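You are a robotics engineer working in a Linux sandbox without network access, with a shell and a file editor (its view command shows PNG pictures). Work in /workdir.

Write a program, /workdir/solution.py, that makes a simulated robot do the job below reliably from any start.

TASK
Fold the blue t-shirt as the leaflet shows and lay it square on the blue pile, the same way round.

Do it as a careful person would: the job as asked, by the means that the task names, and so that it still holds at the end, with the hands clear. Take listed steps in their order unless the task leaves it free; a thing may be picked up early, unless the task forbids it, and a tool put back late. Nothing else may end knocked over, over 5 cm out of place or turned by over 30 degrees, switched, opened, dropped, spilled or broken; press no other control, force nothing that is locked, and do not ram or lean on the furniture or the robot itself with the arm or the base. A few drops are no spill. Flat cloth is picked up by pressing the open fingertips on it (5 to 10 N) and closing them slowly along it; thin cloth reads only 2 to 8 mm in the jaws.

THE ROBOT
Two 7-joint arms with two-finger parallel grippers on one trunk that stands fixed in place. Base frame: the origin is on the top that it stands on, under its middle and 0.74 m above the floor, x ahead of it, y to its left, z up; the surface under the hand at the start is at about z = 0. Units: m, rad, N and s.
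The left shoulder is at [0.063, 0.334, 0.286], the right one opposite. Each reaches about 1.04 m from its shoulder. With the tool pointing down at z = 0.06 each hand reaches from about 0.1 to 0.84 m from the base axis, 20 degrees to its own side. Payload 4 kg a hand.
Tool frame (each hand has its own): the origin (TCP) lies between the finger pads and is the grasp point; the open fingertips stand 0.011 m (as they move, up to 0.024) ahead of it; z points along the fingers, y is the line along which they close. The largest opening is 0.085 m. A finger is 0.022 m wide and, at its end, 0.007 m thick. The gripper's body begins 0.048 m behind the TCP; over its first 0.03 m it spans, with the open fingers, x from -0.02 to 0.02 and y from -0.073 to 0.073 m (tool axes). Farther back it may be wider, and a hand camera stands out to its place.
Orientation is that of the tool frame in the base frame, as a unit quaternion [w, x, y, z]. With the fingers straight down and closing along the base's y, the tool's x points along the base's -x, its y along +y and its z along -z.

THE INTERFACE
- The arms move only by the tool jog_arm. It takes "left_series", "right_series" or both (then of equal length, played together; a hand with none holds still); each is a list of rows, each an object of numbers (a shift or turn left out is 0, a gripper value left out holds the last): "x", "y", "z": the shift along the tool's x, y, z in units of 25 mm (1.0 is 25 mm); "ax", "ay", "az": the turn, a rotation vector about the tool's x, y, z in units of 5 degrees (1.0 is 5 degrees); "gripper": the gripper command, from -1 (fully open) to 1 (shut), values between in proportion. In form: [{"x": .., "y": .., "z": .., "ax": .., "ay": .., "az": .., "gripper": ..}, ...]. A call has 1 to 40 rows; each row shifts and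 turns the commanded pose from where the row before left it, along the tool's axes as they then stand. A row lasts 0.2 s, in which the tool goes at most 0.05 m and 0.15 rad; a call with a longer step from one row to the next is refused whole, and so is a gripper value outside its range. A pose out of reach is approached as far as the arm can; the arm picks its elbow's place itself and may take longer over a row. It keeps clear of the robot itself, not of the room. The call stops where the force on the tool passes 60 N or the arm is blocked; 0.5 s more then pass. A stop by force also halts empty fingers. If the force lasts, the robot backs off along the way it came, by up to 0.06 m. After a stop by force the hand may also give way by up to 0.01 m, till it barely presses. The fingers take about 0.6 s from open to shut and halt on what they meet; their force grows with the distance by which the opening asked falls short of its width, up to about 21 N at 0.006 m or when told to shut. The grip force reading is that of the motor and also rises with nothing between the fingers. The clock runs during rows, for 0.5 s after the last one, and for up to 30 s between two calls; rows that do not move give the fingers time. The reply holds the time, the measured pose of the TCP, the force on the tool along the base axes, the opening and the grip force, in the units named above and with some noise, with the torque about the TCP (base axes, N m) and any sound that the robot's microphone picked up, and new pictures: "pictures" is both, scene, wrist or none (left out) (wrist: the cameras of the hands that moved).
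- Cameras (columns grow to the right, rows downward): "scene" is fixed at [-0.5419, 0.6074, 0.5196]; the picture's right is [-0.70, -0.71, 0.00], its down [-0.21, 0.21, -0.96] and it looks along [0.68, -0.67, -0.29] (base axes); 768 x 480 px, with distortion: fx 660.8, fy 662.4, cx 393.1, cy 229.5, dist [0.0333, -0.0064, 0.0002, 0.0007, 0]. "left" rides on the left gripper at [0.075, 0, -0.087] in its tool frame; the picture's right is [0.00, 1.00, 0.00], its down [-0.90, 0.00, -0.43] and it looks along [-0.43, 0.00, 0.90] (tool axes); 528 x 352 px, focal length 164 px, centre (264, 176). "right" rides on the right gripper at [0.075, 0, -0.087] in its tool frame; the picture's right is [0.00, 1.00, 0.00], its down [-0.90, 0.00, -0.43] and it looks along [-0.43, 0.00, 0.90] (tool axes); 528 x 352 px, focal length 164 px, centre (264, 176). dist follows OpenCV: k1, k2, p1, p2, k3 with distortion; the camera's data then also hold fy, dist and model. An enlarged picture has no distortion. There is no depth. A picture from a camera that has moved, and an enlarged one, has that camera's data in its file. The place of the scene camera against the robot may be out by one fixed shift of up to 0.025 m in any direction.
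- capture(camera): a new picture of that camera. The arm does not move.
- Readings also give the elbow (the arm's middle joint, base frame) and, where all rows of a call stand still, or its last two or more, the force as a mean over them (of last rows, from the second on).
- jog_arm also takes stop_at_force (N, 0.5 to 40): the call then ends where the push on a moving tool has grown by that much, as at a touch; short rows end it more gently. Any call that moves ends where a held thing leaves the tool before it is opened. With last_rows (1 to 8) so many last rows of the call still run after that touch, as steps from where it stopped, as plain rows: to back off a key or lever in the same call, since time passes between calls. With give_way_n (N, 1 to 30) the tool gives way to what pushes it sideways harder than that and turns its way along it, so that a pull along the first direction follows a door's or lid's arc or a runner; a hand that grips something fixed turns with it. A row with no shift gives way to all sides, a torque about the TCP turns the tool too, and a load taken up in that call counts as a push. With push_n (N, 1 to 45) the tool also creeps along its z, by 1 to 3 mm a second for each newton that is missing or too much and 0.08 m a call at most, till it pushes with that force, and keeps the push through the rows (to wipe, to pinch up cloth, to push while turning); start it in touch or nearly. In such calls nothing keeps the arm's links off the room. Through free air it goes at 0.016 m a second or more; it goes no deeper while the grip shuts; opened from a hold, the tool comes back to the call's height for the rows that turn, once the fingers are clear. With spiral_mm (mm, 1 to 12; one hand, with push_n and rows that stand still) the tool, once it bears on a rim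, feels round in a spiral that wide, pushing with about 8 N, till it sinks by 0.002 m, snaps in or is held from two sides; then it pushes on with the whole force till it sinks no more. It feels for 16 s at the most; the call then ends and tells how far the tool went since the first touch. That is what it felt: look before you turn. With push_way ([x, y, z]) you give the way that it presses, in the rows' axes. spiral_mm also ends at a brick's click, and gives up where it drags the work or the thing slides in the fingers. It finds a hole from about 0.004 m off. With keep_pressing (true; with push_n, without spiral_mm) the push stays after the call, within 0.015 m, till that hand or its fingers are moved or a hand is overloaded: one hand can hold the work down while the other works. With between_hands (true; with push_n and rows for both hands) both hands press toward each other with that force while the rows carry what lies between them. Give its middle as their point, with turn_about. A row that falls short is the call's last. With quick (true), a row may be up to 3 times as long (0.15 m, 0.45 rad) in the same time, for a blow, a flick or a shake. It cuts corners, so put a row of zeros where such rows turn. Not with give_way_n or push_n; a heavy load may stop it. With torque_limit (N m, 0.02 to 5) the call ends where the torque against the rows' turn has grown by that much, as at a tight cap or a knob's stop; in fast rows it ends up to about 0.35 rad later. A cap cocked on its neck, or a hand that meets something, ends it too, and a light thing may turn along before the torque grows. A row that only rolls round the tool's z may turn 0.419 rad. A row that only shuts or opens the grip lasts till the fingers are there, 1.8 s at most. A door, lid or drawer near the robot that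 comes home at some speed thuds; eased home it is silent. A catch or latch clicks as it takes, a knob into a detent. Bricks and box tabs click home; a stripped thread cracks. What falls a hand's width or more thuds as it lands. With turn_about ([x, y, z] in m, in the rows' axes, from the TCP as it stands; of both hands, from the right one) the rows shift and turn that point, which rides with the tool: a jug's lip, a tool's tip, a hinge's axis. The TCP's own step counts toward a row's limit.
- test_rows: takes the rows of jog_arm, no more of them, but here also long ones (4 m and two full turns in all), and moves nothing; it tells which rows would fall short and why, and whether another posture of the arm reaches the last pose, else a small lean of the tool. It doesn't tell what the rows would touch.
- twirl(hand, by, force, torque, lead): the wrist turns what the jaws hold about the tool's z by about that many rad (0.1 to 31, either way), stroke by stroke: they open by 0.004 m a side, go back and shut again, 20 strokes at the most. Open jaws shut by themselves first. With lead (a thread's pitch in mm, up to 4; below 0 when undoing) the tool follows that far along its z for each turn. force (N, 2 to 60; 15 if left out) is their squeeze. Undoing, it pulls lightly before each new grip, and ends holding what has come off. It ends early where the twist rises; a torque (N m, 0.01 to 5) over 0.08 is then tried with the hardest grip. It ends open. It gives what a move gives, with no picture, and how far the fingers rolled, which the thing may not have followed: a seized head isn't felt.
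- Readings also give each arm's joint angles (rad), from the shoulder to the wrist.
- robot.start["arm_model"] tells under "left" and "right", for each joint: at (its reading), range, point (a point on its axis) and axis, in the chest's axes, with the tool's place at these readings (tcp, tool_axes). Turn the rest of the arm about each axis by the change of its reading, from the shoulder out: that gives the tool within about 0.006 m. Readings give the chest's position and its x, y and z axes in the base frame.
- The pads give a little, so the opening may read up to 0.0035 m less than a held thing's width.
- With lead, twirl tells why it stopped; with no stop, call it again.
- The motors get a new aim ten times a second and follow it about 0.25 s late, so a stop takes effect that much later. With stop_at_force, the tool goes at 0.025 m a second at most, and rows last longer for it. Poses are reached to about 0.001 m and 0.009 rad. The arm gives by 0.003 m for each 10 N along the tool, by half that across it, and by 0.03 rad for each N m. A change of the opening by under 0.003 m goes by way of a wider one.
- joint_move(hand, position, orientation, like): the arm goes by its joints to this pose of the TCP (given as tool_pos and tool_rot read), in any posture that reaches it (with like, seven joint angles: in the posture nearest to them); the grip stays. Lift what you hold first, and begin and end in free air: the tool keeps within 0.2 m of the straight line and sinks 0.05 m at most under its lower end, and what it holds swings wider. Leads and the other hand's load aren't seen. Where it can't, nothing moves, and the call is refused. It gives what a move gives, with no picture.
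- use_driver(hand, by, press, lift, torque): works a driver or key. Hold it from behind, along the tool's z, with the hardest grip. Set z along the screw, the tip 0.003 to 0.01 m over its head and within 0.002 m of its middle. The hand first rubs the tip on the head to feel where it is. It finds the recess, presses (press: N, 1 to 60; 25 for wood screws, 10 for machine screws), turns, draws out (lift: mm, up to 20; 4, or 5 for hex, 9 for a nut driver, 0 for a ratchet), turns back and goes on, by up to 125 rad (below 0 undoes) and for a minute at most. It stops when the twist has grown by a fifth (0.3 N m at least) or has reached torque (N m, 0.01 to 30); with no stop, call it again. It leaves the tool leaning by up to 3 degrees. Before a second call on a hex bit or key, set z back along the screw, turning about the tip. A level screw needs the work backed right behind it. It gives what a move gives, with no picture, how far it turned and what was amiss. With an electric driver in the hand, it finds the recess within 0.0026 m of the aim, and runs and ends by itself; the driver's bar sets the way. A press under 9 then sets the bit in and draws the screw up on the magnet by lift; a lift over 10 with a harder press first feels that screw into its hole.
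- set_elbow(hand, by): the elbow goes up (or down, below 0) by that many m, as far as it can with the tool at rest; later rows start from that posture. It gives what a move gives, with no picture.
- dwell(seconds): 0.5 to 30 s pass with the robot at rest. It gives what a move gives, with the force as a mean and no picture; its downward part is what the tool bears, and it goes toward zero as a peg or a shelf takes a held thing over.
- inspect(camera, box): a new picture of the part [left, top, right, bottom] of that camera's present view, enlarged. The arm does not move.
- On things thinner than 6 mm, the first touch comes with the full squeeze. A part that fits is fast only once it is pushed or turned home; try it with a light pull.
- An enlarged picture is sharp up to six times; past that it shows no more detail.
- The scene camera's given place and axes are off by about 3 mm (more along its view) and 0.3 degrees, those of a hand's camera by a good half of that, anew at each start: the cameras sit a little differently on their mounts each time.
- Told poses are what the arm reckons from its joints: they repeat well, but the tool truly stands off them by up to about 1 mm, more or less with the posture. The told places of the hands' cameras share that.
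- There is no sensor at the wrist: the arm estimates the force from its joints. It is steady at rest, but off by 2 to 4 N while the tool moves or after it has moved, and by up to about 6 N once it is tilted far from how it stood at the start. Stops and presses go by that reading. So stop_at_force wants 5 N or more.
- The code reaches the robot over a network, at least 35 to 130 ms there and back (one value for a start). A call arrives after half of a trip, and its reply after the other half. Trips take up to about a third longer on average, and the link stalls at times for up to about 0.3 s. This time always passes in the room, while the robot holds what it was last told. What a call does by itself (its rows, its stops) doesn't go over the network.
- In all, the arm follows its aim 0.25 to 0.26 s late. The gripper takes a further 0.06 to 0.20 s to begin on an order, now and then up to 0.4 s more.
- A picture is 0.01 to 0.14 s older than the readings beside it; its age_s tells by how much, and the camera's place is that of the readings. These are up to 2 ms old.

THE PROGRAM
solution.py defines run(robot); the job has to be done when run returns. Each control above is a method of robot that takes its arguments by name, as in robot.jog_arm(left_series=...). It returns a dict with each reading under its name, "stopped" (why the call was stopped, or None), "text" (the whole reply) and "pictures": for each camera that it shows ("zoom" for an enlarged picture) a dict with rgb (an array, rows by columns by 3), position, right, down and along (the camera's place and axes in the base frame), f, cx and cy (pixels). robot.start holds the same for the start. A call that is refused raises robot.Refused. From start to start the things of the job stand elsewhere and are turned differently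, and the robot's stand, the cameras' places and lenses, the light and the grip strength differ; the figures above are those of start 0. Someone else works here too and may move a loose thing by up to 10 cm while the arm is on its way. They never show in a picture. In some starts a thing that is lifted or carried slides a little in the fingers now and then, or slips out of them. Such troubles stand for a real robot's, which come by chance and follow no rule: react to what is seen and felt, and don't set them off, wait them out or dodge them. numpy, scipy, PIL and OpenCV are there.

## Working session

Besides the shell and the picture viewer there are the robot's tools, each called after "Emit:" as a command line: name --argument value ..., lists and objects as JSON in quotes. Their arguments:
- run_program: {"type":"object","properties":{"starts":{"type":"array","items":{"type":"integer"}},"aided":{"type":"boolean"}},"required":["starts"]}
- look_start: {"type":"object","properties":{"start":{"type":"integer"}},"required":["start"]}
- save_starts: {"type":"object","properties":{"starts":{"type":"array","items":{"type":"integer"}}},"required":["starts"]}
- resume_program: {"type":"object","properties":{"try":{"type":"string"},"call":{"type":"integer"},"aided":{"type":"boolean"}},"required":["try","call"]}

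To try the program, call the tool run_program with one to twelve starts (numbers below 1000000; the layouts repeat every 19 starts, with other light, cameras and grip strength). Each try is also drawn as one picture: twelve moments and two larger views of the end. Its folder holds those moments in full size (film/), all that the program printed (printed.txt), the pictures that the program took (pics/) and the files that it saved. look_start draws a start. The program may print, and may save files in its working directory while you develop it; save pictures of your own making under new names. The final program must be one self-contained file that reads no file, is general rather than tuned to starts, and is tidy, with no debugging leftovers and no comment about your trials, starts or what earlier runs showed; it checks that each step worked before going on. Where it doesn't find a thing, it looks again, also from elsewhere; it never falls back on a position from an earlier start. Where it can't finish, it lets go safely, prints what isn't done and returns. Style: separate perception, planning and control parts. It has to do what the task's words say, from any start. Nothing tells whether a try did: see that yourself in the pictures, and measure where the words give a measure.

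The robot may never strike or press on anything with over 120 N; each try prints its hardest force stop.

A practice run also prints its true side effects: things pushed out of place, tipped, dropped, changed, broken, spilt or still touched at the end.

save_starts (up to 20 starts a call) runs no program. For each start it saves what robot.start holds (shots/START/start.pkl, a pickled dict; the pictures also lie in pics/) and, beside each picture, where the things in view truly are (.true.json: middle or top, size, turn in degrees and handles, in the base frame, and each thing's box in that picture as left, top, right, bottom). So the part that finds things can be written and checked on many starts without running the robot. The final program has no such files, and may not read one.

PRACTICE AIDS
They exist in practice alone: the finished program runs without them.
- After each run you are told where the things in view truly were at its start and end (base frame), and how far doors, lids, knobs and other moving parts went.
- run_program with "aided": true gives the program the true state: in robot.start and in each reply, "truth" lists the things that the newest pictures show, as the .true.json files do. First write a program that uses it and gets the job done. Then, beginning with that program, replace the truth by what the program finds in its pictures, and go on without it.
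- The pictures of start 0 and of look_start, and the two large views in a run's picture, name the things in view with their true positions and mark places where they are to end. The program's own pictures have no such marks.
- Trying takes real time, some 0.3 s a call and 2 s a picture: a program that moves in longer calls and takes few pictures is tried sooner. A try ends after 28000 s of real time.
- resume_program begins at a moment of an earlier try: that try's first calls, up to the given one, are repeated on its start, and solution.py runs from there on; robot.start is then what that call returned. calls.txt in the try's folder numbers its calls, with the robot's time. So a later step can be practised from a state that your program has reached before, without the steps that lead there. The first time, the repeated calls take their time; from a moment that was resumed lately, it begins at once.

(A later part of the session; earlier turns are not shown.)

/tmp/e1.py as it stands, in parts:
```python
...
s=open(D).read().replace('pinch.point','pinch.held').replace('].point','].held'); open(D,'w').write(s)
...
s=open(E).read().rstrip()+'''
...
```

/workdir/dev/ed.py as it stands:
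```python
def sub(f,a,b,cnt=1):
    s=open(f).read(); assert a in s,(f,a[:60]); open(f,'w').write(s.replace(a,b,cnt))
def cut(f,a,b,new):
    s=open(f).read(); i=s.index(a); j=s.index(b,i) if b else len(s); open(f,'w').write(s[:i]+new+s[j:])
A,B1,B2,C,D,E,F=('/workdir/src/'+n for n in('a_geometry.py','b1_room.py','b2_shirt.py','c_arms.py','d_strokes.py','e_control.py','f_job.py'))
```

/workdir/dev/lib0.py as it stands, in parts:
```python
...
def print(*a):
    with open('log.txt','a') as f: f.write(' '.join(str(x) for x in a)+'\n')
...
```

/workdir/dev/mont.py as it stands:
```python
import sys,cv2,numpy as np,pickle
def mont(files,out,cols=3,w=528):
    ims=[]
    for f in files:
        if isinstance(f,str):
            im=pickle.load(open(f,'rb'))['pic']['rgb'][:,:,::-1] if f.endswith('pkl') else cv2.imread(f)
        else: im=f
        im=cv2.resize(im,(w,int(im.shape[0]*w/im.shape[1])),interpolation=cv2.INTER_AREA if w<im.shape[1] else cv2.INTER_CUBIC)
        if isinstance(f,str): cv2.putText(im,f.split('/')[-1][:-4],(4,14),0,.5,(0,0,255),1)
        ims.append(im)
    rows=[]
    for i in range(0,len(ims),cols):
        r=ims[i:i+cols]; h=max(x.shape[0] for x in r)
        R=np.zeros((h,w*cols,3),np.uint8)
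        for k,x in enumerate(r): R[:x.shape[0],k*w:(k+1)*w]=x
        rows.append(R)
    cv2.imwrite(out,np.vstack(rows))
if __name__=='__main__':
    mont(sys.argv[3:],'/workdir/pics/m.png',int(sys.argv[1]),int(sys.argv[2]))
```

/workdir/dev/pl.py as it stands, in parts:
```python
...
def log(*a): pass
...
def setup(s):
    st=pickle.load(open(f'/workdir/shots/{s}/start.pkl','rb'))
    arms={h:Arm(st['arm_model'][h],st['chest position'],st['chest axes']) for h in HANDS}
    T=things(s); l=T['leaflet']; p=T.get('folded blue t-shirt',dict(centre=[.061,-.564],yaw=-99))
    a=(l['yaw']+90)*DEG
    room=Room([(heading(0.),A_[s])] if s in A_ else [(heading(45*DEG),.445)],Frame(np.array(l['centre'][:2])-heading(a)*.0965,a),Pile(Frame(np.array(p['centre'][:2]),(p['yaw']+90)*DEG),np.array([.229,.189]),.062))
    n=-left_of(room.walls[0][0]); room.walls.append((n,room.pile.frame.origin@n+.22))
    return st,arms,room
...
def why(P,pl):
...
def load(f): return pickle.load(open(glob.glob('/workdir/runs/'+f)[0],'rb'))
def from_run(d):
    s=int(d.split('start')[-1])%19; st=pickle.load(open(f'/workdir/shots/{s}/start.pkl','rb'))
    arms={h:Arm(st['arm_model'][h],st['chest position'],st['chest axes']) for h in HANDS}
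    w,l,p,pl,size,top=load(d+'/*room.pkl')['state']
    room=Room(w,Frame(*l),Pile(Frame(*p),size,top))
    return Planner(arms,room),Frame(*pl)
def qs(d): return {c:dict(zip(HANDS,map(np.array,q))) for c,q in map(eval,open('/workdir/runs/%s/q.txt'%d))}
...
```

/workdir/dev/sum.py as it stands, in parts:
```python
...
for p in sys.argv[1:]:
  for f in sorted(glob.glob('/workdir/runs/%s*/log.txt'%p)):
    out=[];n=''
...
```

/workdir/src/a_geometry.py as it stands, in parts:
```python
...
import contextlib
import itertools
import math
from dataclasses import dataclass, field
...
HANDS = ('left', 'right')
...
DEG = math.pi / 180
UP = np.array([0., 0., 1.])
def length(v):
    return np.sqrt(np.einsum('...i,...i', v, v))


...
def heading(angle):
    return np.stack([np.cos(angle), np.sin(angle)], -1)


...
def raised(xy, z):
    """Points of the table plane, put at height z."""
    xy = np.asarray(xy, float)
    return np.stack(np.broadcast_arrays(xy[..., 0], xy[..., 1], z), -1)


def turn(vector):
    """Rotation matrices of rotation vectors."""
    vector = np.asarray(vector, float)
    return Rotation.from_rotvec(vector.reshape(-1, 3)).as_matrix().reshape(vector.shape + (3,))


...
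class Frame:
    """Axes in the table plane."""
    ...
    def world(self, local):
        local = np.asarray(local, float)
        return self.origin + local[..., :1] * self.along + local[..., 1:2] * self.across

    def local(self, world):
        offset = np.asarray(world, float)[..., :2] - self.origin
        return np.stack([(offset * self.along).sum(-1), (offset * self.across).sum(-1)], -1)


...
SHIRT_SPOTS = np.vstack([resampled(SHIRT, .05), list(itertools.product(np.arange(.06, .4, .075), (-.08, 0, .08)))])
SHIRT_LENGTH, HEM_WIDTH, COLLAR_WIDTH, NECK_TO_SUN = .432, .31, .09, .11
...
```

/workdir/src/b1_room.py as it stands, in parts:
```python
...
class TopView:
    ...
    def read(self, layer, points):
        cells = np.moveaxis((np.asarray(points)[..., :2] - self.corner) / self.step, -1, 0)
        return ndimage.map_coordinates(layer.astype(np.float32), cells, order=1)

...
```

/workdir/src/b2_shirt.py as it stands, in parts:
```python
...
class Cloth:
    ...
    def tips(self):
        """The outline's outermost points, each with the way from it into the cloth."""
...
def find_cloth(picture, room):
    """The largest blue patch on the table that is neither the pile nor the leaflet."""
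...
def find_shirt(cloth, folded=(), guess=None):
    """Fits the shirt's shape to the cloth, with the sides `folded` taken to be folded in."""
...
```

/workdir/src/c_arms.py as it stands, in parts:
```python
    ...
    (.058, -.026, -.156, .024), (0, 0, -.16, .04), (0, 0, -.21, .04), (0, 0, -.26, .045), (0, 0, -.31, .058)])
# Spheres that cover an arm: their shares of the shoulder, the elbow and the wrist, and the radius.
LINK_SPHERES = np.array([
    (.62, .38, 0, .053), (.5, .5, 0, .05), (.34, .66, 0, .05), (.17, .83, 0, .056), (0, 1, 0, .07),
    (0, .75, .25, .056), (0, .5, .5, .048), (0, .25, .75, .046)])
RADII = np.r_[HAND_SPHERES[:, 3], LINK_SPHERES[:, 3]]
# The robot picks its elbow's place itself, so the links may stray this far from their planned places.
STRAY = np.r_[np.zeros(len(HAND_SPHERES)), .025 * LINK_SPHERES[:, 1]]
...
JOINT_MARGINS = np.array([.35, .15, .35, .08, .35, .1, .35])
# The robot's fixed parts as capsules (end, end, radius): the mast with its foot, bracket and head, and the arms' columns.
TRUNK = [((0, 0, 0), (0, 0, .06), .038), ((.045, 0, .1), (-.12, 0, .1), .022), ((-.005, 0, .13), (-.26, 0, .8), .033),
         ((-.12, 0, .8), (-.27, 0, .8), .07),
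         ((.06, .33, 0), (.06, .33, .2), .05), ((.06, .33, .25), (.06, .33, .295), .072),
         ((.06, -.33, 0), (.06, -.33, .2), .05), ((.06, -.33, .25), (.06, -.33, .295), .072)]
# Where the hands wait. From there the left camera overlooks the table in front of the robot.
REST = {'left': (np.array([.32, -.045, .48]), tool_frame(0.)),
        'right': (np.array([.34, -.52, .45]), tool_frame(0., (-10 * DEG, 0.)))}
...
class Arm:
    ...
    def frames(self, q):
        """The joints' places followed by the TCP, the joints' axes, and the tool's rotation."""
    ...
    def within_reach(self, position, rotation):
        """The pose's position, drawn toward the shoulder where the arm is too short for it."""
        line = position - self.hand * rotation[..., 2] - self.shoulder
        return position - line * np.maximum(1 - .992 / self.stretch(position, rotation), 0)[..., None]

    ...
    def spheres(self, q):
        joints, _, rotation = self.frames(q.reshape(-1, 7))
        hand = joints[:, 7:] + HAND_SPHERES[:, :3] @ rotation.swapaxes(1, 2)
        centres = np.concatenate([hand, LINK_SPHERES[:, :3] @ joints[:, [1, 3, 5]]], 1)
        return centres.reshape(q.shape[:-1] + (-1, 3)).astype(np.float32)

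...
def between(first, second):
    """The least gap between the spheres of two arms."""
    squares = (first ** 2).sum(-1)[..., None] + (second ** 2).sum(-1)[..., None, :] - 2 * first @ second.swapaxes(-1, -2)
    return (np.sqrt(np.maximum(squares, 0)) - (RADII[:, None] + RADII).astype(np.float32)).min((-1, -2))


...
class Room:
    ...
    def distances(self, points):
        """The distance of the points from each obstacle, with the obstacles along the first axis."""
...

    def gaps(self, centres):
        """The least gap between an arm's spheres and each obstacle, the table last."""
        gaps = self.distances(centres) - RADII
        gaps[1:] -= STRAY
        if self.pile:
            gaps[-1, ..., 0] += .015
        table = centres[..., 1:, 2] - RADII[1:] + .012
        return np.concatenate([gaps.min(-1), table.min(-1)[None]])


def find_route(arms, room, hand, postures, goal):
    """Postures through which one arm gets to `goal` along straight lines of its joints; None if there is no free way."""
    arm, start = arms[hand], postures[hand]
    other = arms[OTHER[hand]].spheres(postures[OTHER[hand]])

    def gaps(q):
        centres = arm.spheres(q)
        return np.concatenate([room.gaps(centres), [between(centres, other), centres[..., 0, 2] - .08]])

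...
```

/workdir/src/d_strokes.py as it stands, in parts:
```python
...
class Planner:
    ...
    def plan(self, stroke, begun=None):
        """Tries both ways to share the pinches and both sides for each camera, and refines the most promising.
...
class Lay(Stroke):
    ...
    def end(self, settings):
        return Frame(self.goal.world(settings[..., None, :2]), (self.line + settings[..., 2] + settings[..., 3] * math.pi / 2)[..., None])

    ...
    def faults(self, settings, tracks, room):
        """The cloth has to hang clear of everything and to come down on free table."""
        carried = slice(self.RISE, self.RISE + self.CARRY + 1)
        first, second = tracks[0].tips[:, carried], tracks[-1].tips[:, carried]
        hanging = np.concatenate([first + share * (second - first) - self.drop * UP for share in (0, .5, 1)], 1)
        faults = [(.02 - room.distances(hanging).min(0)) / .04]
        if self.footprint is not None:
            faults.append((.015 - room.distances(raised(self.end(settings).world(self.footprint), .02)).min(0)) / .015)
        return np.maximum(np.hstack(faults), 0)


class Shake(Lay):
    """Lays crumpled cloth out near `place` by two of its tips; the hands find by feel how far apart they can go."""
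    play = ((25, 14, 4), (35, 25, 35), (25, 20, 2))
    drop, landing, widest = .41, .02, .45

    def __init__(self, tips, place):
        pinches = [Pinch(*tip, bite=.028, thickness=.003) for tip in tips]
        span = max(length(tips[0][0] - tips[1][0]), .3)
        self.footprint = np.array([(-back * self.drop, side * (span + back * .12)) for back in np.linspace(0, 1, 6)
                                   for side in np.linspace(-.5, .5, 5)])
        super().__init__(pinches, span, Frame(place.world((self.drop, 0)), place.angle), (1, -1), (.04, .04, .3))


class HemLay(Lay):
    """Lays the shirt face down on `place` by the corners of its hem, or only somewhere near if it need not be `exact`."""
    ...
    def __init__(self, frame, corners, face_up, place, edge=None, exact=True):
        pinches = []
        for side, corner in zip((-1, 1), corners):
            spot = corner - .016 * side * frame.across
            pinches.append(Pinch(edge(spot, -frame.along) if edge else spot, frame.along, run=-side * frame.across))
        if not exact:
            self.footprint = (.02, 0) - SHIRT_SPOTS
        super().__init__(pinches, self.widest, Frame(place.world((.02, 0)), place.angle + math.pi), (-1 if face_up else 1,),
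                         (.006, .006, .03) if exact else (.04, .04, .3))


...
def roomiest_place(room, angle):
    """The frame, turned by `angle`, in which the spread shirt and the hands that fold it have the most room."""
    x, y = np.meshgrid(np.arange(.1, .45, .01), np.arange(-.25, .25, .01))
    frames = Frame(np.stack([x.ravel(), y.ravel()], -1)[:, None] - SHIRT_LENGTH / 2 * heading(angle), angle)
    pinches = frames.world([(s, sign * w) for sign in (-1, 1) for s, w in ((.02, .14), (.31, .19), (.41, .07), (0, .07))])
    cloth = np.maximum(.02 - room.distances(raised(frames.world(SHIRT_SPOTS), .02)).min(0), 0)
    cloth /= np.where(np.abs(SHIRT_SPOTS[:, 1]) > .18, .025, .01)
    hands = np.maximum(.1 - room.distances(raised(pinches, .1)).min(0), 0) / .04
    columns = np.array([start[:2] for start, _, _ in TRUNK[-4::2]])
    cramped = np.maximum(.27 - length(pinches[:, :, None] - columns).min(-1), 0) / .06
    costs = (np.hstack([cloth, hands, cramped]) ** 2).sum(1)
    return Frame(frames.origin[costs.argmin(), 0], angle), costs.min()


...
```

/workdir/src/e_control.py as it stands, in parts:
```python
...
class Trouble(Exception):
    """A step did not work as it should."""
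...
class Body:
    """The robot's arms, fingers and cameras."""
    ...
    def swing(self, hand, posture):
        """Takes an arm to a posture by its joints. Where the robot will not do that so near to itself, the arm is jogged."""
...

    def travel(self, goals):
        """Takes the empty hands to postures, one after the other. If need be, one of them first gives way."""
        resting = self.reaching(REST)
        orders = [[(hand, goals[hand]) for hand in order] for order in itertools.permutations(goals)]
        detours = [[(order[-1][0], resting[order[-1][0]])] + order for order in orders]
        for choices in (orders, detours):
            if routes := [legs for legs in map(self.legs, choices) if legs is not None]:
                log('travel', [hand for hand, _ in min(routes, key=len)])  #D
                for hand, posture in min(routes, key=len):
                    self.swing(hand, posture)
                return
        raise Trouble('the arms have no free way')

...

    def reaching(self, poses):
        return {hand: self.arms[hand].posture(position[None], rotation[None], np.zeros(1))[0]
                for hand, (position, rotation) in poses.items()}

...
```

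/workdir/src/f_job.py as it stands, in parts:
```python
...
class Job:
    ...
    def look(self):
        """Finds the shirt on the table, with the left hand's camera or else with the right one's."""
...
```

View /workdir/pics/m.png

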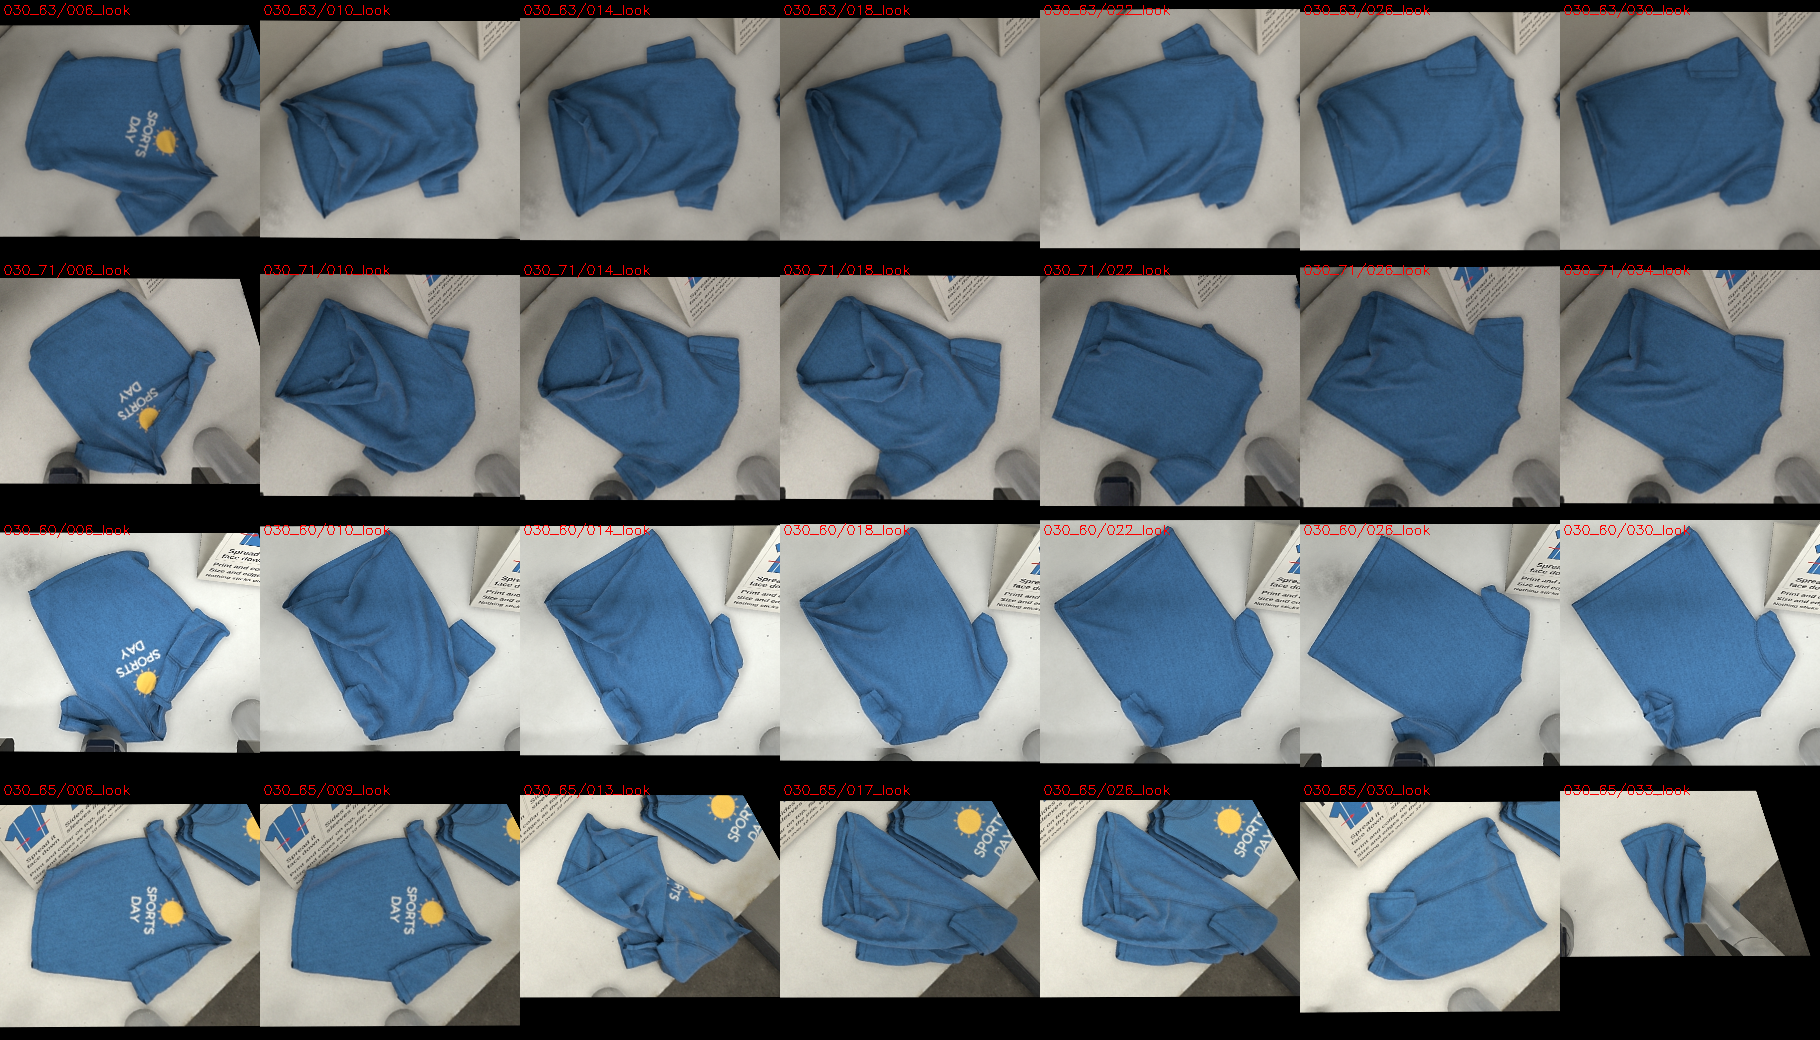

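```bash
cd /workdir && grep -E "\] (plan|hover agree)" runs/030_start65/log.txt | sed -n '20,52p' | cut -d' ' -f1,4- | tr '\n' ';'; cat > /tmp/a.py <<'EOF'
exec(open('/workdir/dev/pl.py').read())
d='030_start65'; P,place=from_run(d); Q=qs(d)
print(P.room.walls,place)
for c in (68,69,70,196):
    for h in HANDS: print(c,h,P.arms[h].frames(Q[c][h][None])[0][0,[3,5,7]].round(2).tolist())
c=find_cloth(load(d+'/006_look.pkl')['pic'],P.room); s=find_shirt(c); print(s.hem_corners)
for up,ex in((1,1),(1,0),(0,1)):
    pl=P.plan(HemLay(s.frame,s.hem_corners,up,place,c.edge,ex)); print(up,ex,'%.0f %.2f'%(pl.cost,pl.strain),pl.settings,why(P,pl))
print(P.arms['left'].low,P.arms['left'].high)
EOF
python /tmp/a.py; python - <<'EOF'
import cv2,glob,numpy as np
f=sorted(glob.glob('/workdir/runs/030_start65/film/*'));print([x.split('/')[-1] for x in f])
EOF
```

```text
[7 plan Fold 0.7 0.06;[7 plan Fold 29.8 0.09;[7 plan TurnOver 47.9 0.34;[7 plan HemLay 25.1 0.25;[10 plan Shake 14.8 0.09;[16 hover agree 0.987 -0.004;[18 hover agree 0.989 0.0;[28 plan Shake 13.0 0.09;[38 plan HemLay 64.6 0.90;[38 plan HemLay 114.4 1.29;[38 plan Shake 28.4 0.18;[43 hover agree 0.991 -0.002;[45 hover agree 0.889 None;[53 plan HemLay 79.1 1.03;[53 plan HemLay 73.5 0.94;[53 plan Shake 114.6 1.22;[53 plan Shake 133.7 1.33;[53 plan Shake 113.1 1.31;[53 plan Shake 13.9 0.10;[58 hover agree 0.979 -0.002;[60 hover agree 0.911 0.029;[69 plan Shake 6.8 0.10;[80 plan Shake 33.7 0.07;[85 hover agree 0.962 -0.002;[87 hover agree 0.813 -0.001;[96 plan Shake 33.0 0.28;[106 plan Shake 34.8 0.09;[111 hover agree 0.959 0.002;[113 hover agree 0.718 -0.003;[121 plan Shake 36.1 0.11;[126 hover agree 0.957 0.001;[128 hover agree 0.707 -0.003;[136 plan Shake 34.8 0.13;[(array([0.7  , 0.714]), np.float64(0.4399873095522069)),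 (array([ 0.714, -0.7  ]), np.float64(1.0059637600647298))] Frame(origin=array([ 0.17 , -0.059]), angle=np.float64(5.194102557043631))
68 left [[0.1, 0.3, 0.7], [0.21, 0.0, 0.75], [0.12, -0.02, 0.46]]
68 right [[-0.03, -0.03, 0.56], [-0.19, -0.24, 0.74], [-0.12, -0.35, 0.46]]
69 left [[0.1, 0.3, 0.7], [0.21, 0.01, 0.75], [0.12, -0.01, 0.46]]
69 right [[-0.03, -0.03, 0.57], [-0.19, -0.25, 0.74], [-0.13, -0.36, 0.46]]
70 left [[0.1, 0.3, 0.7], [0.22, 0.02, 0.75], [0.12, -0.02, 0.46]]
70 right [[0.04, -0.14, 0.66], [-0.15, -0.36, 0.76], [-0.15, -0.34, 0.46]]
196 left [[0.23, 0.03, 0.53], [0.27, -0.26, 0.42], [0.3, -0.3, 0.12]]
196 right [[0.43, -0.53, 0.33], [0.14, -0.64, 0.4], [0.06, -0.49, 0.14]]
[array([ 0.201, -0.082]), array([ 0.416, -0.116])]
1 1 74 0.97 [ 0.004 -0.003 -2.454 -1.     0.069 -0.052 -0.022  0.359  0.114] l:trunk19@4 l:wall017@15 l:q4 0.08@21 l:far0.983@13 r:trunk17@17 r:leaf1@1 arms18@2
1 0 78 0.98 [ 0.017  0.035 -2.284 -1.    -0.002 -0.078  0.022  0.03   0.019] l:trunk18@4 l:wall018@19 l:far0.983@13 r:trunk15@17 r:leaf0@1 r:q4 0.08@18 arms17@4
0 1 53 0.95 [ 0.002 -0.003  0.648  1.    -0.032  0.011  0.036  0.125  0.304] l:trunk18@17 l:wall019@5 r:leaf1@1 arms18@22
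[-3.054 -2.199 -3.054  0.035 -3.054 -2.042 -3.054] [3.054 2.199 3.054 2.531 3.054 2.042 3.054]
['00_0s.png', '01_62s.png', '02_88s.png', '03_113s.png', '04_143s.png', '05_194s.png', '06_237s.png', '07_297s.png', '08_356s.png', '09_418s.png', '10_524s.png', '11_621s.png']
```

View /workdir/shots/8/pics/000_scene.png

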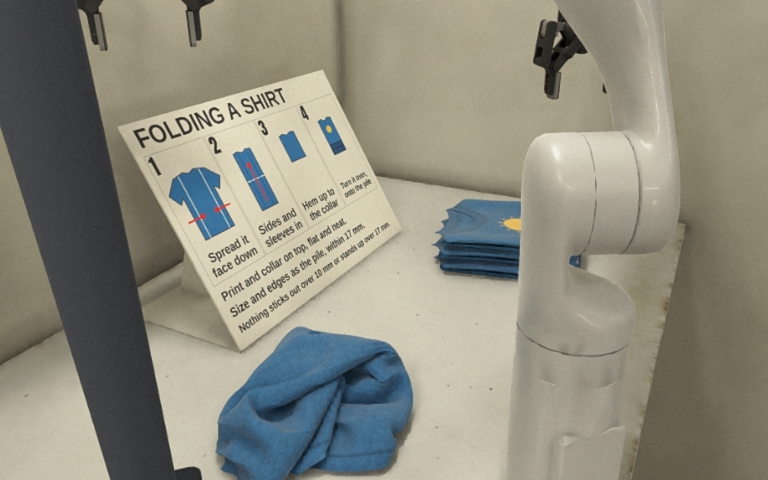

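```bash
cd /workdir && cp -r src bak/src_030 && cat > /tmp/e2.py <<'EOF'
exec(open('/workdir/dev/ed.py').read())
sub(A,"import itertools\n","import functools\nimport heapq\nimport itertools\n")
cut(C,"LINK_SPHERES = np.array([","RADII =",'''LINK_SPHERES = np.array([
    (.62, .38, 0, .053), (.5, .5, 0, .05), (.38, .62, 0, .05), (.26, .74, 0, .053), (.14, .86, 0, .058), (0, 1, 0, .07),
    (0, .86, .14, .061), (0, .74, .26, .056), (0, .62, .38, .053), (0, .5, .5, .05), (0, .38, .62, .049), (0, .26, .74, .048),
    (0, .14, .86, .05)])
''')
sub(C,'''    def gaps(self, centres):''','''    def free_table(self, points):
        """How far points of the table are from what stands on it, and from where it may end by the robot's feet."""
        normal = self.walls[0][0]
        return np.min([self.distances(raised(points, .02)).min(0), points @ normal - (COLUMNS @ normal).min() + .04,
                       points[..., 0] + .02], 0)

    def gaps(self, centres):''')
cut(C,"TRUNK = [","# Where the hands wait",'''COLUMNS = np.array([(.06, .33), (.06, -.33)])
TRUNK = [((0, 0, 0), (0, 0, .06), .038), ((.045, 0, .1), (-.12, 0, .1), .022), ((-.005, 0, .13), (-.26, 0, .8), .033),
         ((-.12, 0, .8), (-.27, 0, .8), .07), *[((x, y, 0), (x, y, .2), .05) for x, y in COLUMNS.tolist()],
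         *[((x, y, .25), (x, y, .295), .072) for x, y in COLUMNS.tolist()]]
''')
sub(C,'''# The robot's fixed parts as capsules (end, end, radius): the mast with its foot, bracket and head, and the arms' columns.
COLUMNS = np.array([(.06, .33), (.06, -.33)])
''','''COLUMNS = np.array([(.06, .33), (.06, -.33)])
# The robot's fixed parts as capsules (end, end, radius): the mast with its foot, bracket and head, and the arms' columns.
''')
cut(C,"def find_route(",None,'''class Roadmap:
    """Free postures of one arm, to be joined by straight lines of its joints. The first is its start, the second its goal."""
    CLEARANCE = .03

    def __init__(self, arm, room, known, count, random):
        self.arm, self.room = arm, room
        first, second = known[random.integers(len(known), size=(2, 8 * count))]
        share = np.clip(random.uniform(-.5, 1, (len(first), 1)) + random.normal(0, .3, first.shape), 0, 1)
        vias = first + share * (second - first) + random.normal(0, 1, first.shape) * random.uniform(.05, .5, (len(first), 1))
        vias = np.clip(np.vstack([known[2:], vias]), arm.low + JOINT_MARGINS, arm.high - JOINT_MARGINS)
        self.postures = np.vstack([known[:2], vias[(self.gaps(arm.spheres(vias)) > self.CLEARANCE).all(0)][:count]])
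        self.centres = arm.spheres(self.postures)
        self.costs = length((self.postures[:, None] - self.postures) * (1, 1, 1, 1, 1, 1, .6))
        self.costs += .5 * (self.costs > 0)
        self.lines_from = functools.cache(lambda number: self.lines(number, slice(None), 8))

    def gaps(self, centres):
        return np.concatenate([self.room.gaps(centres), [centres[..., 0, 2] - .08]])

    def stays_clear(self, gaps):
        """Whether gaps along lines stay wide, or at least about as wide as at the lines' ends."""
        return gaps.min(-1) >= np.minimum(gaps[..., [0, -1]].min(-1) - .003, self.CLEARANCE - .005)

    def lines(self, first, others, count):
        """The arm's spheres along the lines from one posture to others, and which of the lines stay clear of the room."""
        centres = self.arm.spheres(np.linspace(self.postures[first], self.postures[others], count, axis=-2))
        return centres, self.stays_clear(self.gaps(centres)).all(0)

    def passable(self, lines, other_arm):
        centres, clear = lines
        return clear & self.stays_clear(between(centres, other_arm))


def find_route(maps):
    """Moves of one arm at a time that take both from their starts to their goals; None if none are found soon."""
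    apart = between(maps[0].centres[:, None], maps[1].centres) > Roadmap.CLEARANCE + .01
    apart[1, 1] = True
    queue, routes = [(0., 0., (0, 0), None, None)], {}
    while queue and (1, 1) not in routes and len(routes) < 400:
        _, cost, state, before, k = heapq.heappop(queue)
        if state in routes or before and not maps[k].passable(maps[k].lines(before[k], state[k], 50),
                                                              maps[1 - k].centres[state[1 - k]]):
            continue
        routes[state] = routes[before] + [(HANDS[k], maps[k].postures[state[k]])] if before else []
        for k, own in enumerate(maps):
            for number in np.flatnonzero(own.passable(own.lines_from(state[k]), maps[1 - k].centres[state[1 - k]])):
                after, step = (state[0], number) if k else (number, state[1]), own.costs[state[k], number]
                if after not in routes and (apart[after] or not step):
                    ahead = maps[0].costs[after[0], 1] + maps[1].costs[after[1], 1]
                    heapq.heappush(queue, (cost + step + 1.5 * ahead, cost + step, after, state, k))
    return routes.get((1, 1))


''')
cut(E,"    def travel(","    def reaching(",'''    def route(self, goals):
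        postures, resting, random = self.postures(), self.reaching(REST), np.random.default_rng(0)
        for hand, arm in self.arms.items():
            if (length(arm.spheres(goals[hand]) - arm.spheres(postures[hand])) - STRAY).max() < .01:
                goals = dict(goals, **{hand: postures[hand]})
        for count in (60, 100, 200, 300, 300):
            maps = [Roadmap(self.arms[hand], self.room, np.array([postures[hand], goals[hand], resting[hand]]), count, random)
                    for hand in HANDS]
            if route := find_route(maps):
                return route
        raise Trouble('the arms have no free way')

    def travel(self, goals):
        """Takes the empty hands to postures, one arm at a time."""
        route = self.route(goals)
        log('travel', [hand[0] for hand, _ in route])  #D
        for hand, posture in route:
            if np.abs(posture - self.postures()[hand]).max() > .01:
                self.swing(hand, posture)

''')
cut(D,'''        """The cloth has to hang clear''',"class Shake",'''        """The cloth has to hang clear of everything, in front of the robot, and to come down on free table."""
        first, second = (track.tips[:, self.RISE:] for track in tracks)
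        top = np.linspace(first, second, 5, axis=-2)
        hanging = top[:, :self.CARRY + 1, ::2] - self.drop * UP
        faults = [(.02 - room.distances(hanging).min(0)) / .04, (.06 - top[..., 0].min(-1)) / .02,
                  (.1 - length(top[..., None, :2] - COLUMNS).min((-1, -2))) / .015]
        if self.footprint is not None:
            faults.append((self.footprint[:, 2] - room.free_table(self.end(settings).world(self.footprint))) / .015)
        return np.maximum(np.hstack([fault.reshape(len(settings), -1) for fault in faults]), 0)


''')
sub(D,"side * (span + back * .12)) for back","side * (span + back * .12), .015) for back")
sub(D,"self.footprint = (.02, 0) - SHIRT_SPOTS","self.footprint = raised((.02, 0) - SHIRT_SPOTS, .015)")
sub(D,"room.distances(raised(frames.world(SHIRT_SPOTS), .02)).min(0)","room.free_table(frames.world(SHIRT_SPOTS))")
EOF
python /tmp/e2.py; cat >> dev/pl.py <<'EOF'
def body_at(P,q):
    b=Body.__new__(Body); b.arms,b.room,b.planner=P.arms,P.room,P; b.reading={h+'_joint angles':q[h] for h in HANDS}; return b
def route(P,q,g=None):
    b=body_at(P,q); t=time.time()
    try: r=b.route(g or b.reaching(REST))
    except Trouble: return 'NONE(%.0fs)'%(time.time()-t)
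    cur=dict(q); tot=0
    for h,p in r: tot+=np.abs(p-cur[h]).max(); cur[h]=p
    return '%s(%.1frad,%.1fs)'%(''.join(h[0] for h,_ in r),tot,time.time()-t)
EOF
cat > /tmp/a.py <<'EOF'
exec(open('/workdir/dev/pl.py').read())
for s,cs in((58,(33,34,63)),(59,(86,)),(60,(57,)),(61,(57,)),(69,(59,)),(71,(59,)),(65,(196,))):
    d='030_start%d'%s; P,_=from_run(d); Q=qs(d)
    for c in cs: print(s,c,route(P,Q[c]),'back',route(P,body_at(P,Q[c]).reaching(REST),Q[c]),' '.join(w for w in state(P,Q[c]).split() if w[0] in 'taw'))
EOF
nproc; OMP_NUM_THREADS=1 python /tmp/a.py
```

```text
2
58 33 llr(4.4rad,0.1s) back rll(3.7rad,0.0s) tilt25 trunk10 tilt34 arms95
58 34 llr(4.4rad,0.1s) back rll(4.0rad,0.0s) tilt16 trunk14 tilt34 arms137
58 63 lrl(6.4rad,0.1s) back NONE(1s) tilt14 tilt13 w023 arms11
59 86 NONE(0s) back NONE(1s) tilt15 tilt14 arms20
60 57 lrrl(7.0rad,0.2s) back rlrl(7.0rad,0.0s) tilt20 tilt18 arms15
61 57 NONE(0s) back NONE(1s) tilt8 w019 tilt11 arms11
69 59 lrl(5.1rad,0.1s) back NONE(1s) tilt12 tilt11 w020 arms21
71 59 NONE(0s) back NONE(1s) tilt13 w016 tilt14 arms1
65 196 lr(4.9rad,0.0s) back rl(4.9rad,0.0s) tilt9 tilt33 arms56
```

```bash
cd /workdir && cat > /tmp/e3.py <<'EOF'
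exec(open('/workdir/dev/ed.py').read())
cut(C,"        first, second = known[random.integers","        self.postures = np.vstack",'''        first, second = known[random.integers(len(known), size=(2, 8 * count))]
        share = random.uniform(-1, .8, (len(first), 1)) + random.normal(0, .2, first.shape)
        vias, spread = first + np.clip(share, 0, 1) * (second - first), random.uniform(.03, .2, (len(first), 1))
        joints, _, rotation = arm.frames(vias)
        position = joints[:, 7] + spread * random.normal(.7 * UP, 1, (len(vias), 3))
        rotation = turn(1.5 * spread * random.normal(0, 1, (len(vias), 3))) @ rotation
        vias += 2 * spread * random.normal(0, 1, vias.shape)
        for _ in range(3):
            vias = arm.step(vias, arm.within_reach(position, rotation), rotation)
        vias = np.clip(np.vstack([known[2:], vias]), arm.low + JOINT_MARGINS, arm.high - JOINT_MARGINS)
''')
sub(C,'''    apart = between(maps[0].centres[:, None], maps[1].centres) > Roadmap.CLEARANCE + .01
    apart[1, 1] = True
''','''    apart = between(maps[0].centres[:, None], maps[1].centres)
    closeness = np.where(apart < min(.04, apart[0, 0], apart[1, 1]), np.inf, np.maximum(.05 - apart, 0) / .015)
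    closeness[1, 1] = 0
''')
sub(C,'''                after, step = (state[0], number) if k else (number, state[1]), own.costs[state[k], number]
                if after not in routes and (apart[after] or not step):
                    ahead = maps[0].costs[after[0], 1] + maps[1].costs[after[1], 1]
                    heapq.heappush(queue, (cost + step + 1.5 * ahead, cost + step, after, state, k))
''','''                after = (state[0], number) if k else (number, state[1])
                spent = cost + own.costs[state[k], number] + closeness[after]
                if after not in routes and spent < np.inf:
                    ahead = maps[0].costs[after[0], 1] + maps[1].costs[after[1], 1]
                    heapq.heappush(queue, (spent + 1.5 * ahead, spent, after, state, k))
''')
EOF
python /tmp/e3.py; cat >> /tmp/a.py <<'EOF'
P,_=from_run('030_start58'); q=qs('030_start58')[34]['left']; a=P.arms['left']; c=a.spheres(q)
print(a.frames(q[None])[0][0,[3,5,7]], np.round((P.room.distances(c)[0]-RADII)*1000)[10:])
EOF
OMP_NUM_THREADS=1 python /tmp/a.py; grep -E "^\[3[345] " runs/030_start58/log.txt | grep "|" | cut -c1-200
```

```text
58 33 llr(4.4rad,0.0s) back rll(3.7rad,2.2s) tilt25 trunk10 tilt34 arms95
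58 34 llr(4.0rad,0.6s) back rll(4.3rad,0.7s) tilt16 trunk14 tilt34 arms137
58 63 lrlrrl(12.8rad,0.2s) back NONE(1s) tilt14 tilt13 w023 arms11
59 86 NONE(0s) back NONE(1s) tilt15 tilt14 arms20
60 57 NONE(2s) back rlrlr(7.3rad,4.2s) tilt20 tilt18 arms15
61 57 NONE(0s) back NONE(1s) tilt8 w019 tilt11 arms11
69 59 NONE(0s) back NONE(1s) tilt12 tilt11 w020 arms21
71 59 NONE(0s) back NONE(1s) tilt13 w016 tilt14 arms1
65 196 lr(4.9rad,0.1s) back rl(4.9rad,0.1s) tilt9 tilt33 arms56
[[-0.019 -0.037  0.476]
 [-0.152 -0.321  0.491]
 [-0.091 -0.261  0.194]] [ 82. 107. 135. 159.  31.  85.  70.  41.  22.  14.  27.  47.  73. 103. 134. 154. 156.]
[34 t105 r932]    | the left forearm leant on something, up to 6 N
[35 t107 r951]    | stops so far: 1
[35 t107 r951]    | stopped in row 1 (left hand): the arm was blocked (arm near the robot's body); the commanded pose is now the measured one
```

```bash
cd /workdir && cat > /tmp/e4.py <<'EOF'
exec(open('/workdir/dev/ed.py').read())
cut(C,"# Spheres that cover an arm:","RADII =",'''# Spheres that cover an arm: their shares of the shoulder, the elbow and the wrist, the offset along the elbow's axis, the radius.
LINK_SPHERES = np.array([
    (.6, .4, 0, 0, .053), (.5, .5, 0, 0, .05), (.38, .62, 0, 0, .05), (.26, .74, 0, 0, .053), (.14, .86, 0, 0, .06),
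    (0, 1, 0, .033, .057), (0, 1, 0, -.033, .057), (0, .84, .16, 0, .061), (0, .7, .3, 0, .055), (0, .56, .44, 0, .05),
    (0, .42, .58, 0, .047), (0, .28, .72, 0, .046), (0, .14, .86, 0, .048)])
''')
sub(C,"LINK_SPHERES[:, 3]]","LINK_SPHERES[:, 4]]")
sub(C,'''        joints, _, rotation = self.frames(q.reshape(-1, 7))''','''        joints, axes, rotation = self.frames(q.reshape(-1, 7))''')
sub(C,"LINK_SPHERES[:, :3] @ joints[:, [1, 3, 5]]], 1)","LINK_SPHERES[:, :4] @ np.hstack([joints[:, [1, 3, 5]], axes[:, 3:4]])], 1)")
EOF
python /tmp/e4.py; cat > /tmp/b.py <<'EOF'
exec(open('/workdir/dev/pl.py').read())
for s,c in((59,86),(61,57),(71,59)):
    d='030_start%d'%s; P,_=from_run(d); q=qs(d)[c]; b=body_at(P,q); R=b.reaching(REST); rd=np.random.default_rng(0)
    M=[Roadmap(P.arms[h],P.room,np.array([q[h],R[h],R[h]]),200,rd) for h in HANDS]
    ap=between(M[0].centres[:,None],M[1].centres)
    for k in(0,1): L=M[k].lines_from(0); print(s,len(M[k].postures),L[1].sum(),M[k].passable(L,M[1-k].centres[0]).sum(),M[k].lines_from(1)[1].sum(),ap[:2,:2].ravel())
    D=length(M[0].centres[0][:,None]-M[1].centres[0])-RADII[:,None]-RADII; print(np.unravel_index(D.argmin(),D.shape),[P.arms[h].frames(q[h][None])[0][0,[3,5,7]].round(2).tolist() for h in HANDS])
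    print(find_route(M) and 1)
EOF
python /tmp/b.py
```

```text
59 202 92 86 198 [ 0.021  0.485 -0.027  0.254]
59 202 168 19 201 [ 0.021  0.485 -0.027  0.254]
(np.int64(14), np.int64(13)) [[[0.14, 0.34, 0.7], [0.27, 0.22, 0.44], [0.35, 0.2, 0.14]], [[0.06, -0.06, 0.61], [0.05, 0.21, 0.44], [0.1, 0.15, 0.14]]]
1
61 202 186 137 202 [ 0.014  0.41  -0.034  0.254]
61 202 58 15 197 [ 0.014  0.41  -0.034  0.254]
(np.int64(24), np.int64(25)) [[[0.21, 0.24, 0.67], [0.4, 0.11, 0.45], [0.44, 0.08, 0.15]], [[0.22, -0.06, 0.56], [0.24, 0.23, 0.45], [0.28, 0.18, 0.14]]]
1
71 202 114 84 202 [ 0.008  0.406 -0.008  0.254]
71 202 32 13 195 [ 0.008  0.406 -0.008  0.254]
(np.int64(24), np.int64(24)) [[[0.19, 0.24, 0.68], [0.39, 0.15, 0.45], [0.44, 0.09, 0.15]], [[0.22, -0.02, 0.53], [0.25, 0.28, 0.44], [0.26, 0.2, 0.14]]]
1
```

```bash
cd /workdir && OMP_NUM_THREADS=1 python /tmp/a.py | head -9; grep -n "def route" -A14 src/e_control.py | head -20
```

```text
58 33 llr(4.1rad,0.4s) back rlll(4.0rad,1.0s) tilt25 trunk0 tilt34 arms96
58 34 llr(4.3rad,0.2s) back rll(3.8rad,0.1s) tilt16 trunk2 tilt34 arms140
58 63 lrrl(6.2rad,0.2s) back lrll(6.6rad,3.6s) tilt14 tilt13 w023 arms16
59 86 rrlr(5.7rad,0.1s) back lrrr(5.9rad,1.4s) tilt15 w08 tilt14 arms21
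60 57 lrrrl(4.9rad,0.6s) back llrr(5.0rad,2.8s) tilt20 tilt18 arms18
61 57 lrrrl(4.5rad,0.1s) back lrrl(4.4rad,1.8s) tilt8 w017 tilt11 arms14
69 59 lrrl(4.9rad,0.2s) back lrl(4.1rad,4.3s) tilt12 w020 tilt11 w020 arms23
71 59 lrrl(5.1rad,0.2s) back lrrrl(5.0rad,3.5s) tilt13 w016 tilt14 arms8
65 196 lr(4.9rad,0.1s) back rl(4.9rad,0.1s) tilt9 tilt33 arms56
126:    def route(self, goals):
127-        postures, resting, random = self.postures(), self.reaching(REST), np.random.default_rng(0)
128-        for hand, arm in self.arms.items():
129-            if (length(arm.spheres(goals[hand]) - arm.spheres(postures[hand])) - STRAY).max() < .01:
130-                goals = dict(goals, **{hand: postures[hand]})
131-        for count in (60, 100, 200, 300, 300):
132-            maps = [Roadmap(self.arms[hand], self.room, np.array([postures[hand], goals[hand], resting[hand]]), count, random)
133-                    for hand in HANDS]
134-            if route := find_route(maps):
135-                return route
136-        raise Trouble('the arms have no free way')
137-
138-    def travel(self, goals):
139-        """Takes the empty hands to postures, one arm at a time."""
140-        route = self.route(goals)
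```

```bash
cd /workdir && cat > dev/t12.py <<'EOF'
exec(open('/workdir/dev/pl.py').read())
def stage(room, angle):
    x, y = np.meshgrid(np.arange(.1, .45, .01), np.arange(-.25, .25, .01))
    frames = Frame(np.stack([x.ravel(), y.ravel()], -1)[:, None] - SHIRT_LENGTH / 2 * heading(angle), angle)
    pinches = frames.world([(s, sign * w) for sign in (-1, 1) for s, w in ((.0, .14), (.41, .15))])
    cloth = np.maximum(.02 - room.free_table(frames.world(SHIRT_SPOTS)), 0)/.025
    hands = np.maximum(.1 - room.distances(raised(pinches, .1)).min(0), 0) / .03
    cramped = np.maximum(.3 - length(pinches[:, :, None] - COLUMNS).min(-1), 0) / .05
    costs = (np.hstack([cloth, hands, cramped]) ** 2).sum(1)
    return Frame(frames.origin[costs.argmin(), 0], angle), costs.min()
for s in map(int,sys.argv[1:]):
    d='030_start%d'%s; P,place=from_run(d); c=find_cloth(load(d+'/002_look.pkl')['pic'],P.room)
    pair=max(itertools.combinations(c.tips(),2),key=lambda p:length(p[0][0]-p[1][0]))
    out=[]
    for a in range(0,360,30):
        F,c0=stage(P.room,a*DEG)
        if c0>40: continue
        pl=[P.plan(Shake(pair,F))]+[P.plan(HemLay(F,F.world([(0,-.14),(0,.14)]),up,place)) for up in(0,1)]
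        out.append('%d:%d|'%(a,c0)+','.join('%d%s'%(p.cost,'!'*(not p.safe)) for p in pl))
    print(s%19,round(place.angle/DEG)%360,' '.join(out),flush=True)
EOF
export OMP_NUM_THREADS=1; (python dev/t12.py 65 58 57 > /tmp/o1 &  python dev/t12.py 71 61 67 > /tmp/o2; wait); cat /tmp/o1 /tmp/o2
```

```text
8 298 0:16|36,104,91 30:31|67,183!,57 60:24|32,134,18 90:29|15,140!,15 120:7|21,935!,24 150:23|57,276!,14 180:16|29,661!,14 210:23|52,62,12 240:17|24,171,21 270:31|15,35,314! 300:8|16,16,174 330:24|28,49,202
1 253 0:13|27,54,61 30:19|33,157!,26 60:13|16,94,17 90:27|17,264!,174! 120:20|32,134!,191! 150:18|22,52,61! 180:14|24,17,20 210:19|22,57,40 240:11|11,26,37 270:27|17,20,18 300:21|26,26,654! 330:20|29,45,143!
0 267 0:9|7,18,13 30:6|9,13,7 60:4|3,13,6 90:6|2,10,5 120:5|2,26,5 150:7|21,12,6 180:11|15,8,4 210:6|10,6,4 240:4|6,23,18 270:4|5,38,36 300:6|4,4,7 330:9|9,6,33
14 241 0:15|36,134!,79! 30:19|30,139!,31 60:12|12,450!,19 90:26|24,119,21 120:6|40,70,41 150:17|22,39,51 180:18|28,46,66! 210:19|28,59,56 240:11|8,19,43 270:26|28,18,93 300:14|16,21,80 330:19|34,28,137
4 238 0:15|36,80,55 30:21|14,204!,46 60:11|9,82,14 90:24|22,105,26 120:9|39,45,36 150:10|14,29,30 180:15|26,15,40 210:20|27,43,74! 240:10|6,16,86 270:26|23,14,46 300:15|11,16,51 330:10|28,23,99
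10 254 0:10|25,17,13 30:7|14,10,6 60:4|10,5,5 90:6|22,4,4 120:8|10,37!,17 150:16|30,8,8 180:11|25,5,4 210:6|28,4,4 240:4|23,19,63 270:4|21,34,107 300:8|23,4,4 330:18|34,16,26
```

```bash
cd /workdir && cat > dev/t13.py <<'EOF'
# true corners (hem x2, sleeve x2) as (s,w,z) mm in the place frame after each of the last looks, and on the pile
exec(open('/workdir/dev/pl.py').read())
for d in sorted(x.split('/')[-1] for p in sys.argv[1:] for x in glob.glob('/workdir/runs/%s*'%p)):
    fs=sorted(glob.glob('/workdir/runs/%s/*final.pkl'%d))
    if not fs: continue
    P,place=from_run(d); out=[]
    for f in sorted(glob.glob('/workdir/runs/%s/*look.pkl'%d))[-2:]+fs[-1:]:
        k=pickle.load(open(f,'rb')); t=k['truth']['blue t-shirt']; C=np.array(t[[n for n in t if 'corner' in n][0]])
        if 'final' in f: p=k['truth']['folded blue t-shirt']; F=Frame(np.array(p['centre'][:2]),(p['yaw']+90)*DEG)
        elif not out: F=find_shirt(find_cloth(k['pic'],P.room),(1,-1),place).frame
        out.append(str(np.round(1000*np.c_[F.local(C),C[:,2]]).astype(int).tolist()).replace(' ','')[1:-1]+' top%d'%(1000*t['top_z']))
    print(d[9:],' | '.join(out))
EOF
python dev/t13.py 030; python dev/v.py -c shirt -r .24 -n 6 -p 300 runs/030_start57/0{18,26,30}_look.pkl runs/030_start64/0{18,26,30}_look.pkl runs/030_start67/0{21,29,33}_look.pkl runs/030_start69/0{14,22,26}_look.pkl
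```

```text
57 [424,-65,5],[426,75,12],[6,91,4],[0,-89,13] top36 | [418,-92,18],[426,77,9],[217,84,6],[223,-91,20] top43 | [-117,-80,73],[102,-91,68],[96,72,72],[-112,78,87] top107
59 [415,88,7],[12,87,12],[6,-88,12],[416,-82,6] top38 | [410,94,14],[222,85,26],[225,-91,20],[423,-86,24] top39 | [104,-92,74],[94,91,72],[-101,82,75],[-97,-89,77] top103
64 [418,82,16],[1,86,2],[0,-84,9],[418,-74,8] top34 | [417,82,15],[227,93,12],[224,-84,7],[427,-85,25] top45 | [-104,-83,78],[114,-92,58],[105,119,58],[-91,79,78] top106
67 [441,54,5],[2,92,10],[-2,-87,3],[421,-84,8] top34 | [421,96,20],[221,89,27],[229,-95,13],[437,-81,16] top41 | [114,-92,88],[102,97,65],[-94,86,78],[-88,-94,75] top105
68 [427,65,14],[6,93,2],[-2,-83,14],[410,-83,11] top42 | [419,92,14],[222,84,26],[234,-100,22],[426,-90,15] top39 | [108,-90,80],[103,86,68],[-85,90,83],[-93,-84,74] top110
69 [421,79,8],[3,98,3],[-3,-90,13],[409,-88,13] top33 | [422,107,13],[218,87,12],[223,-87,18],[435,-83,14] top38 | [-106,-91,76],[107,-72,72],[88,98,84],[-102,87,78] top97
```

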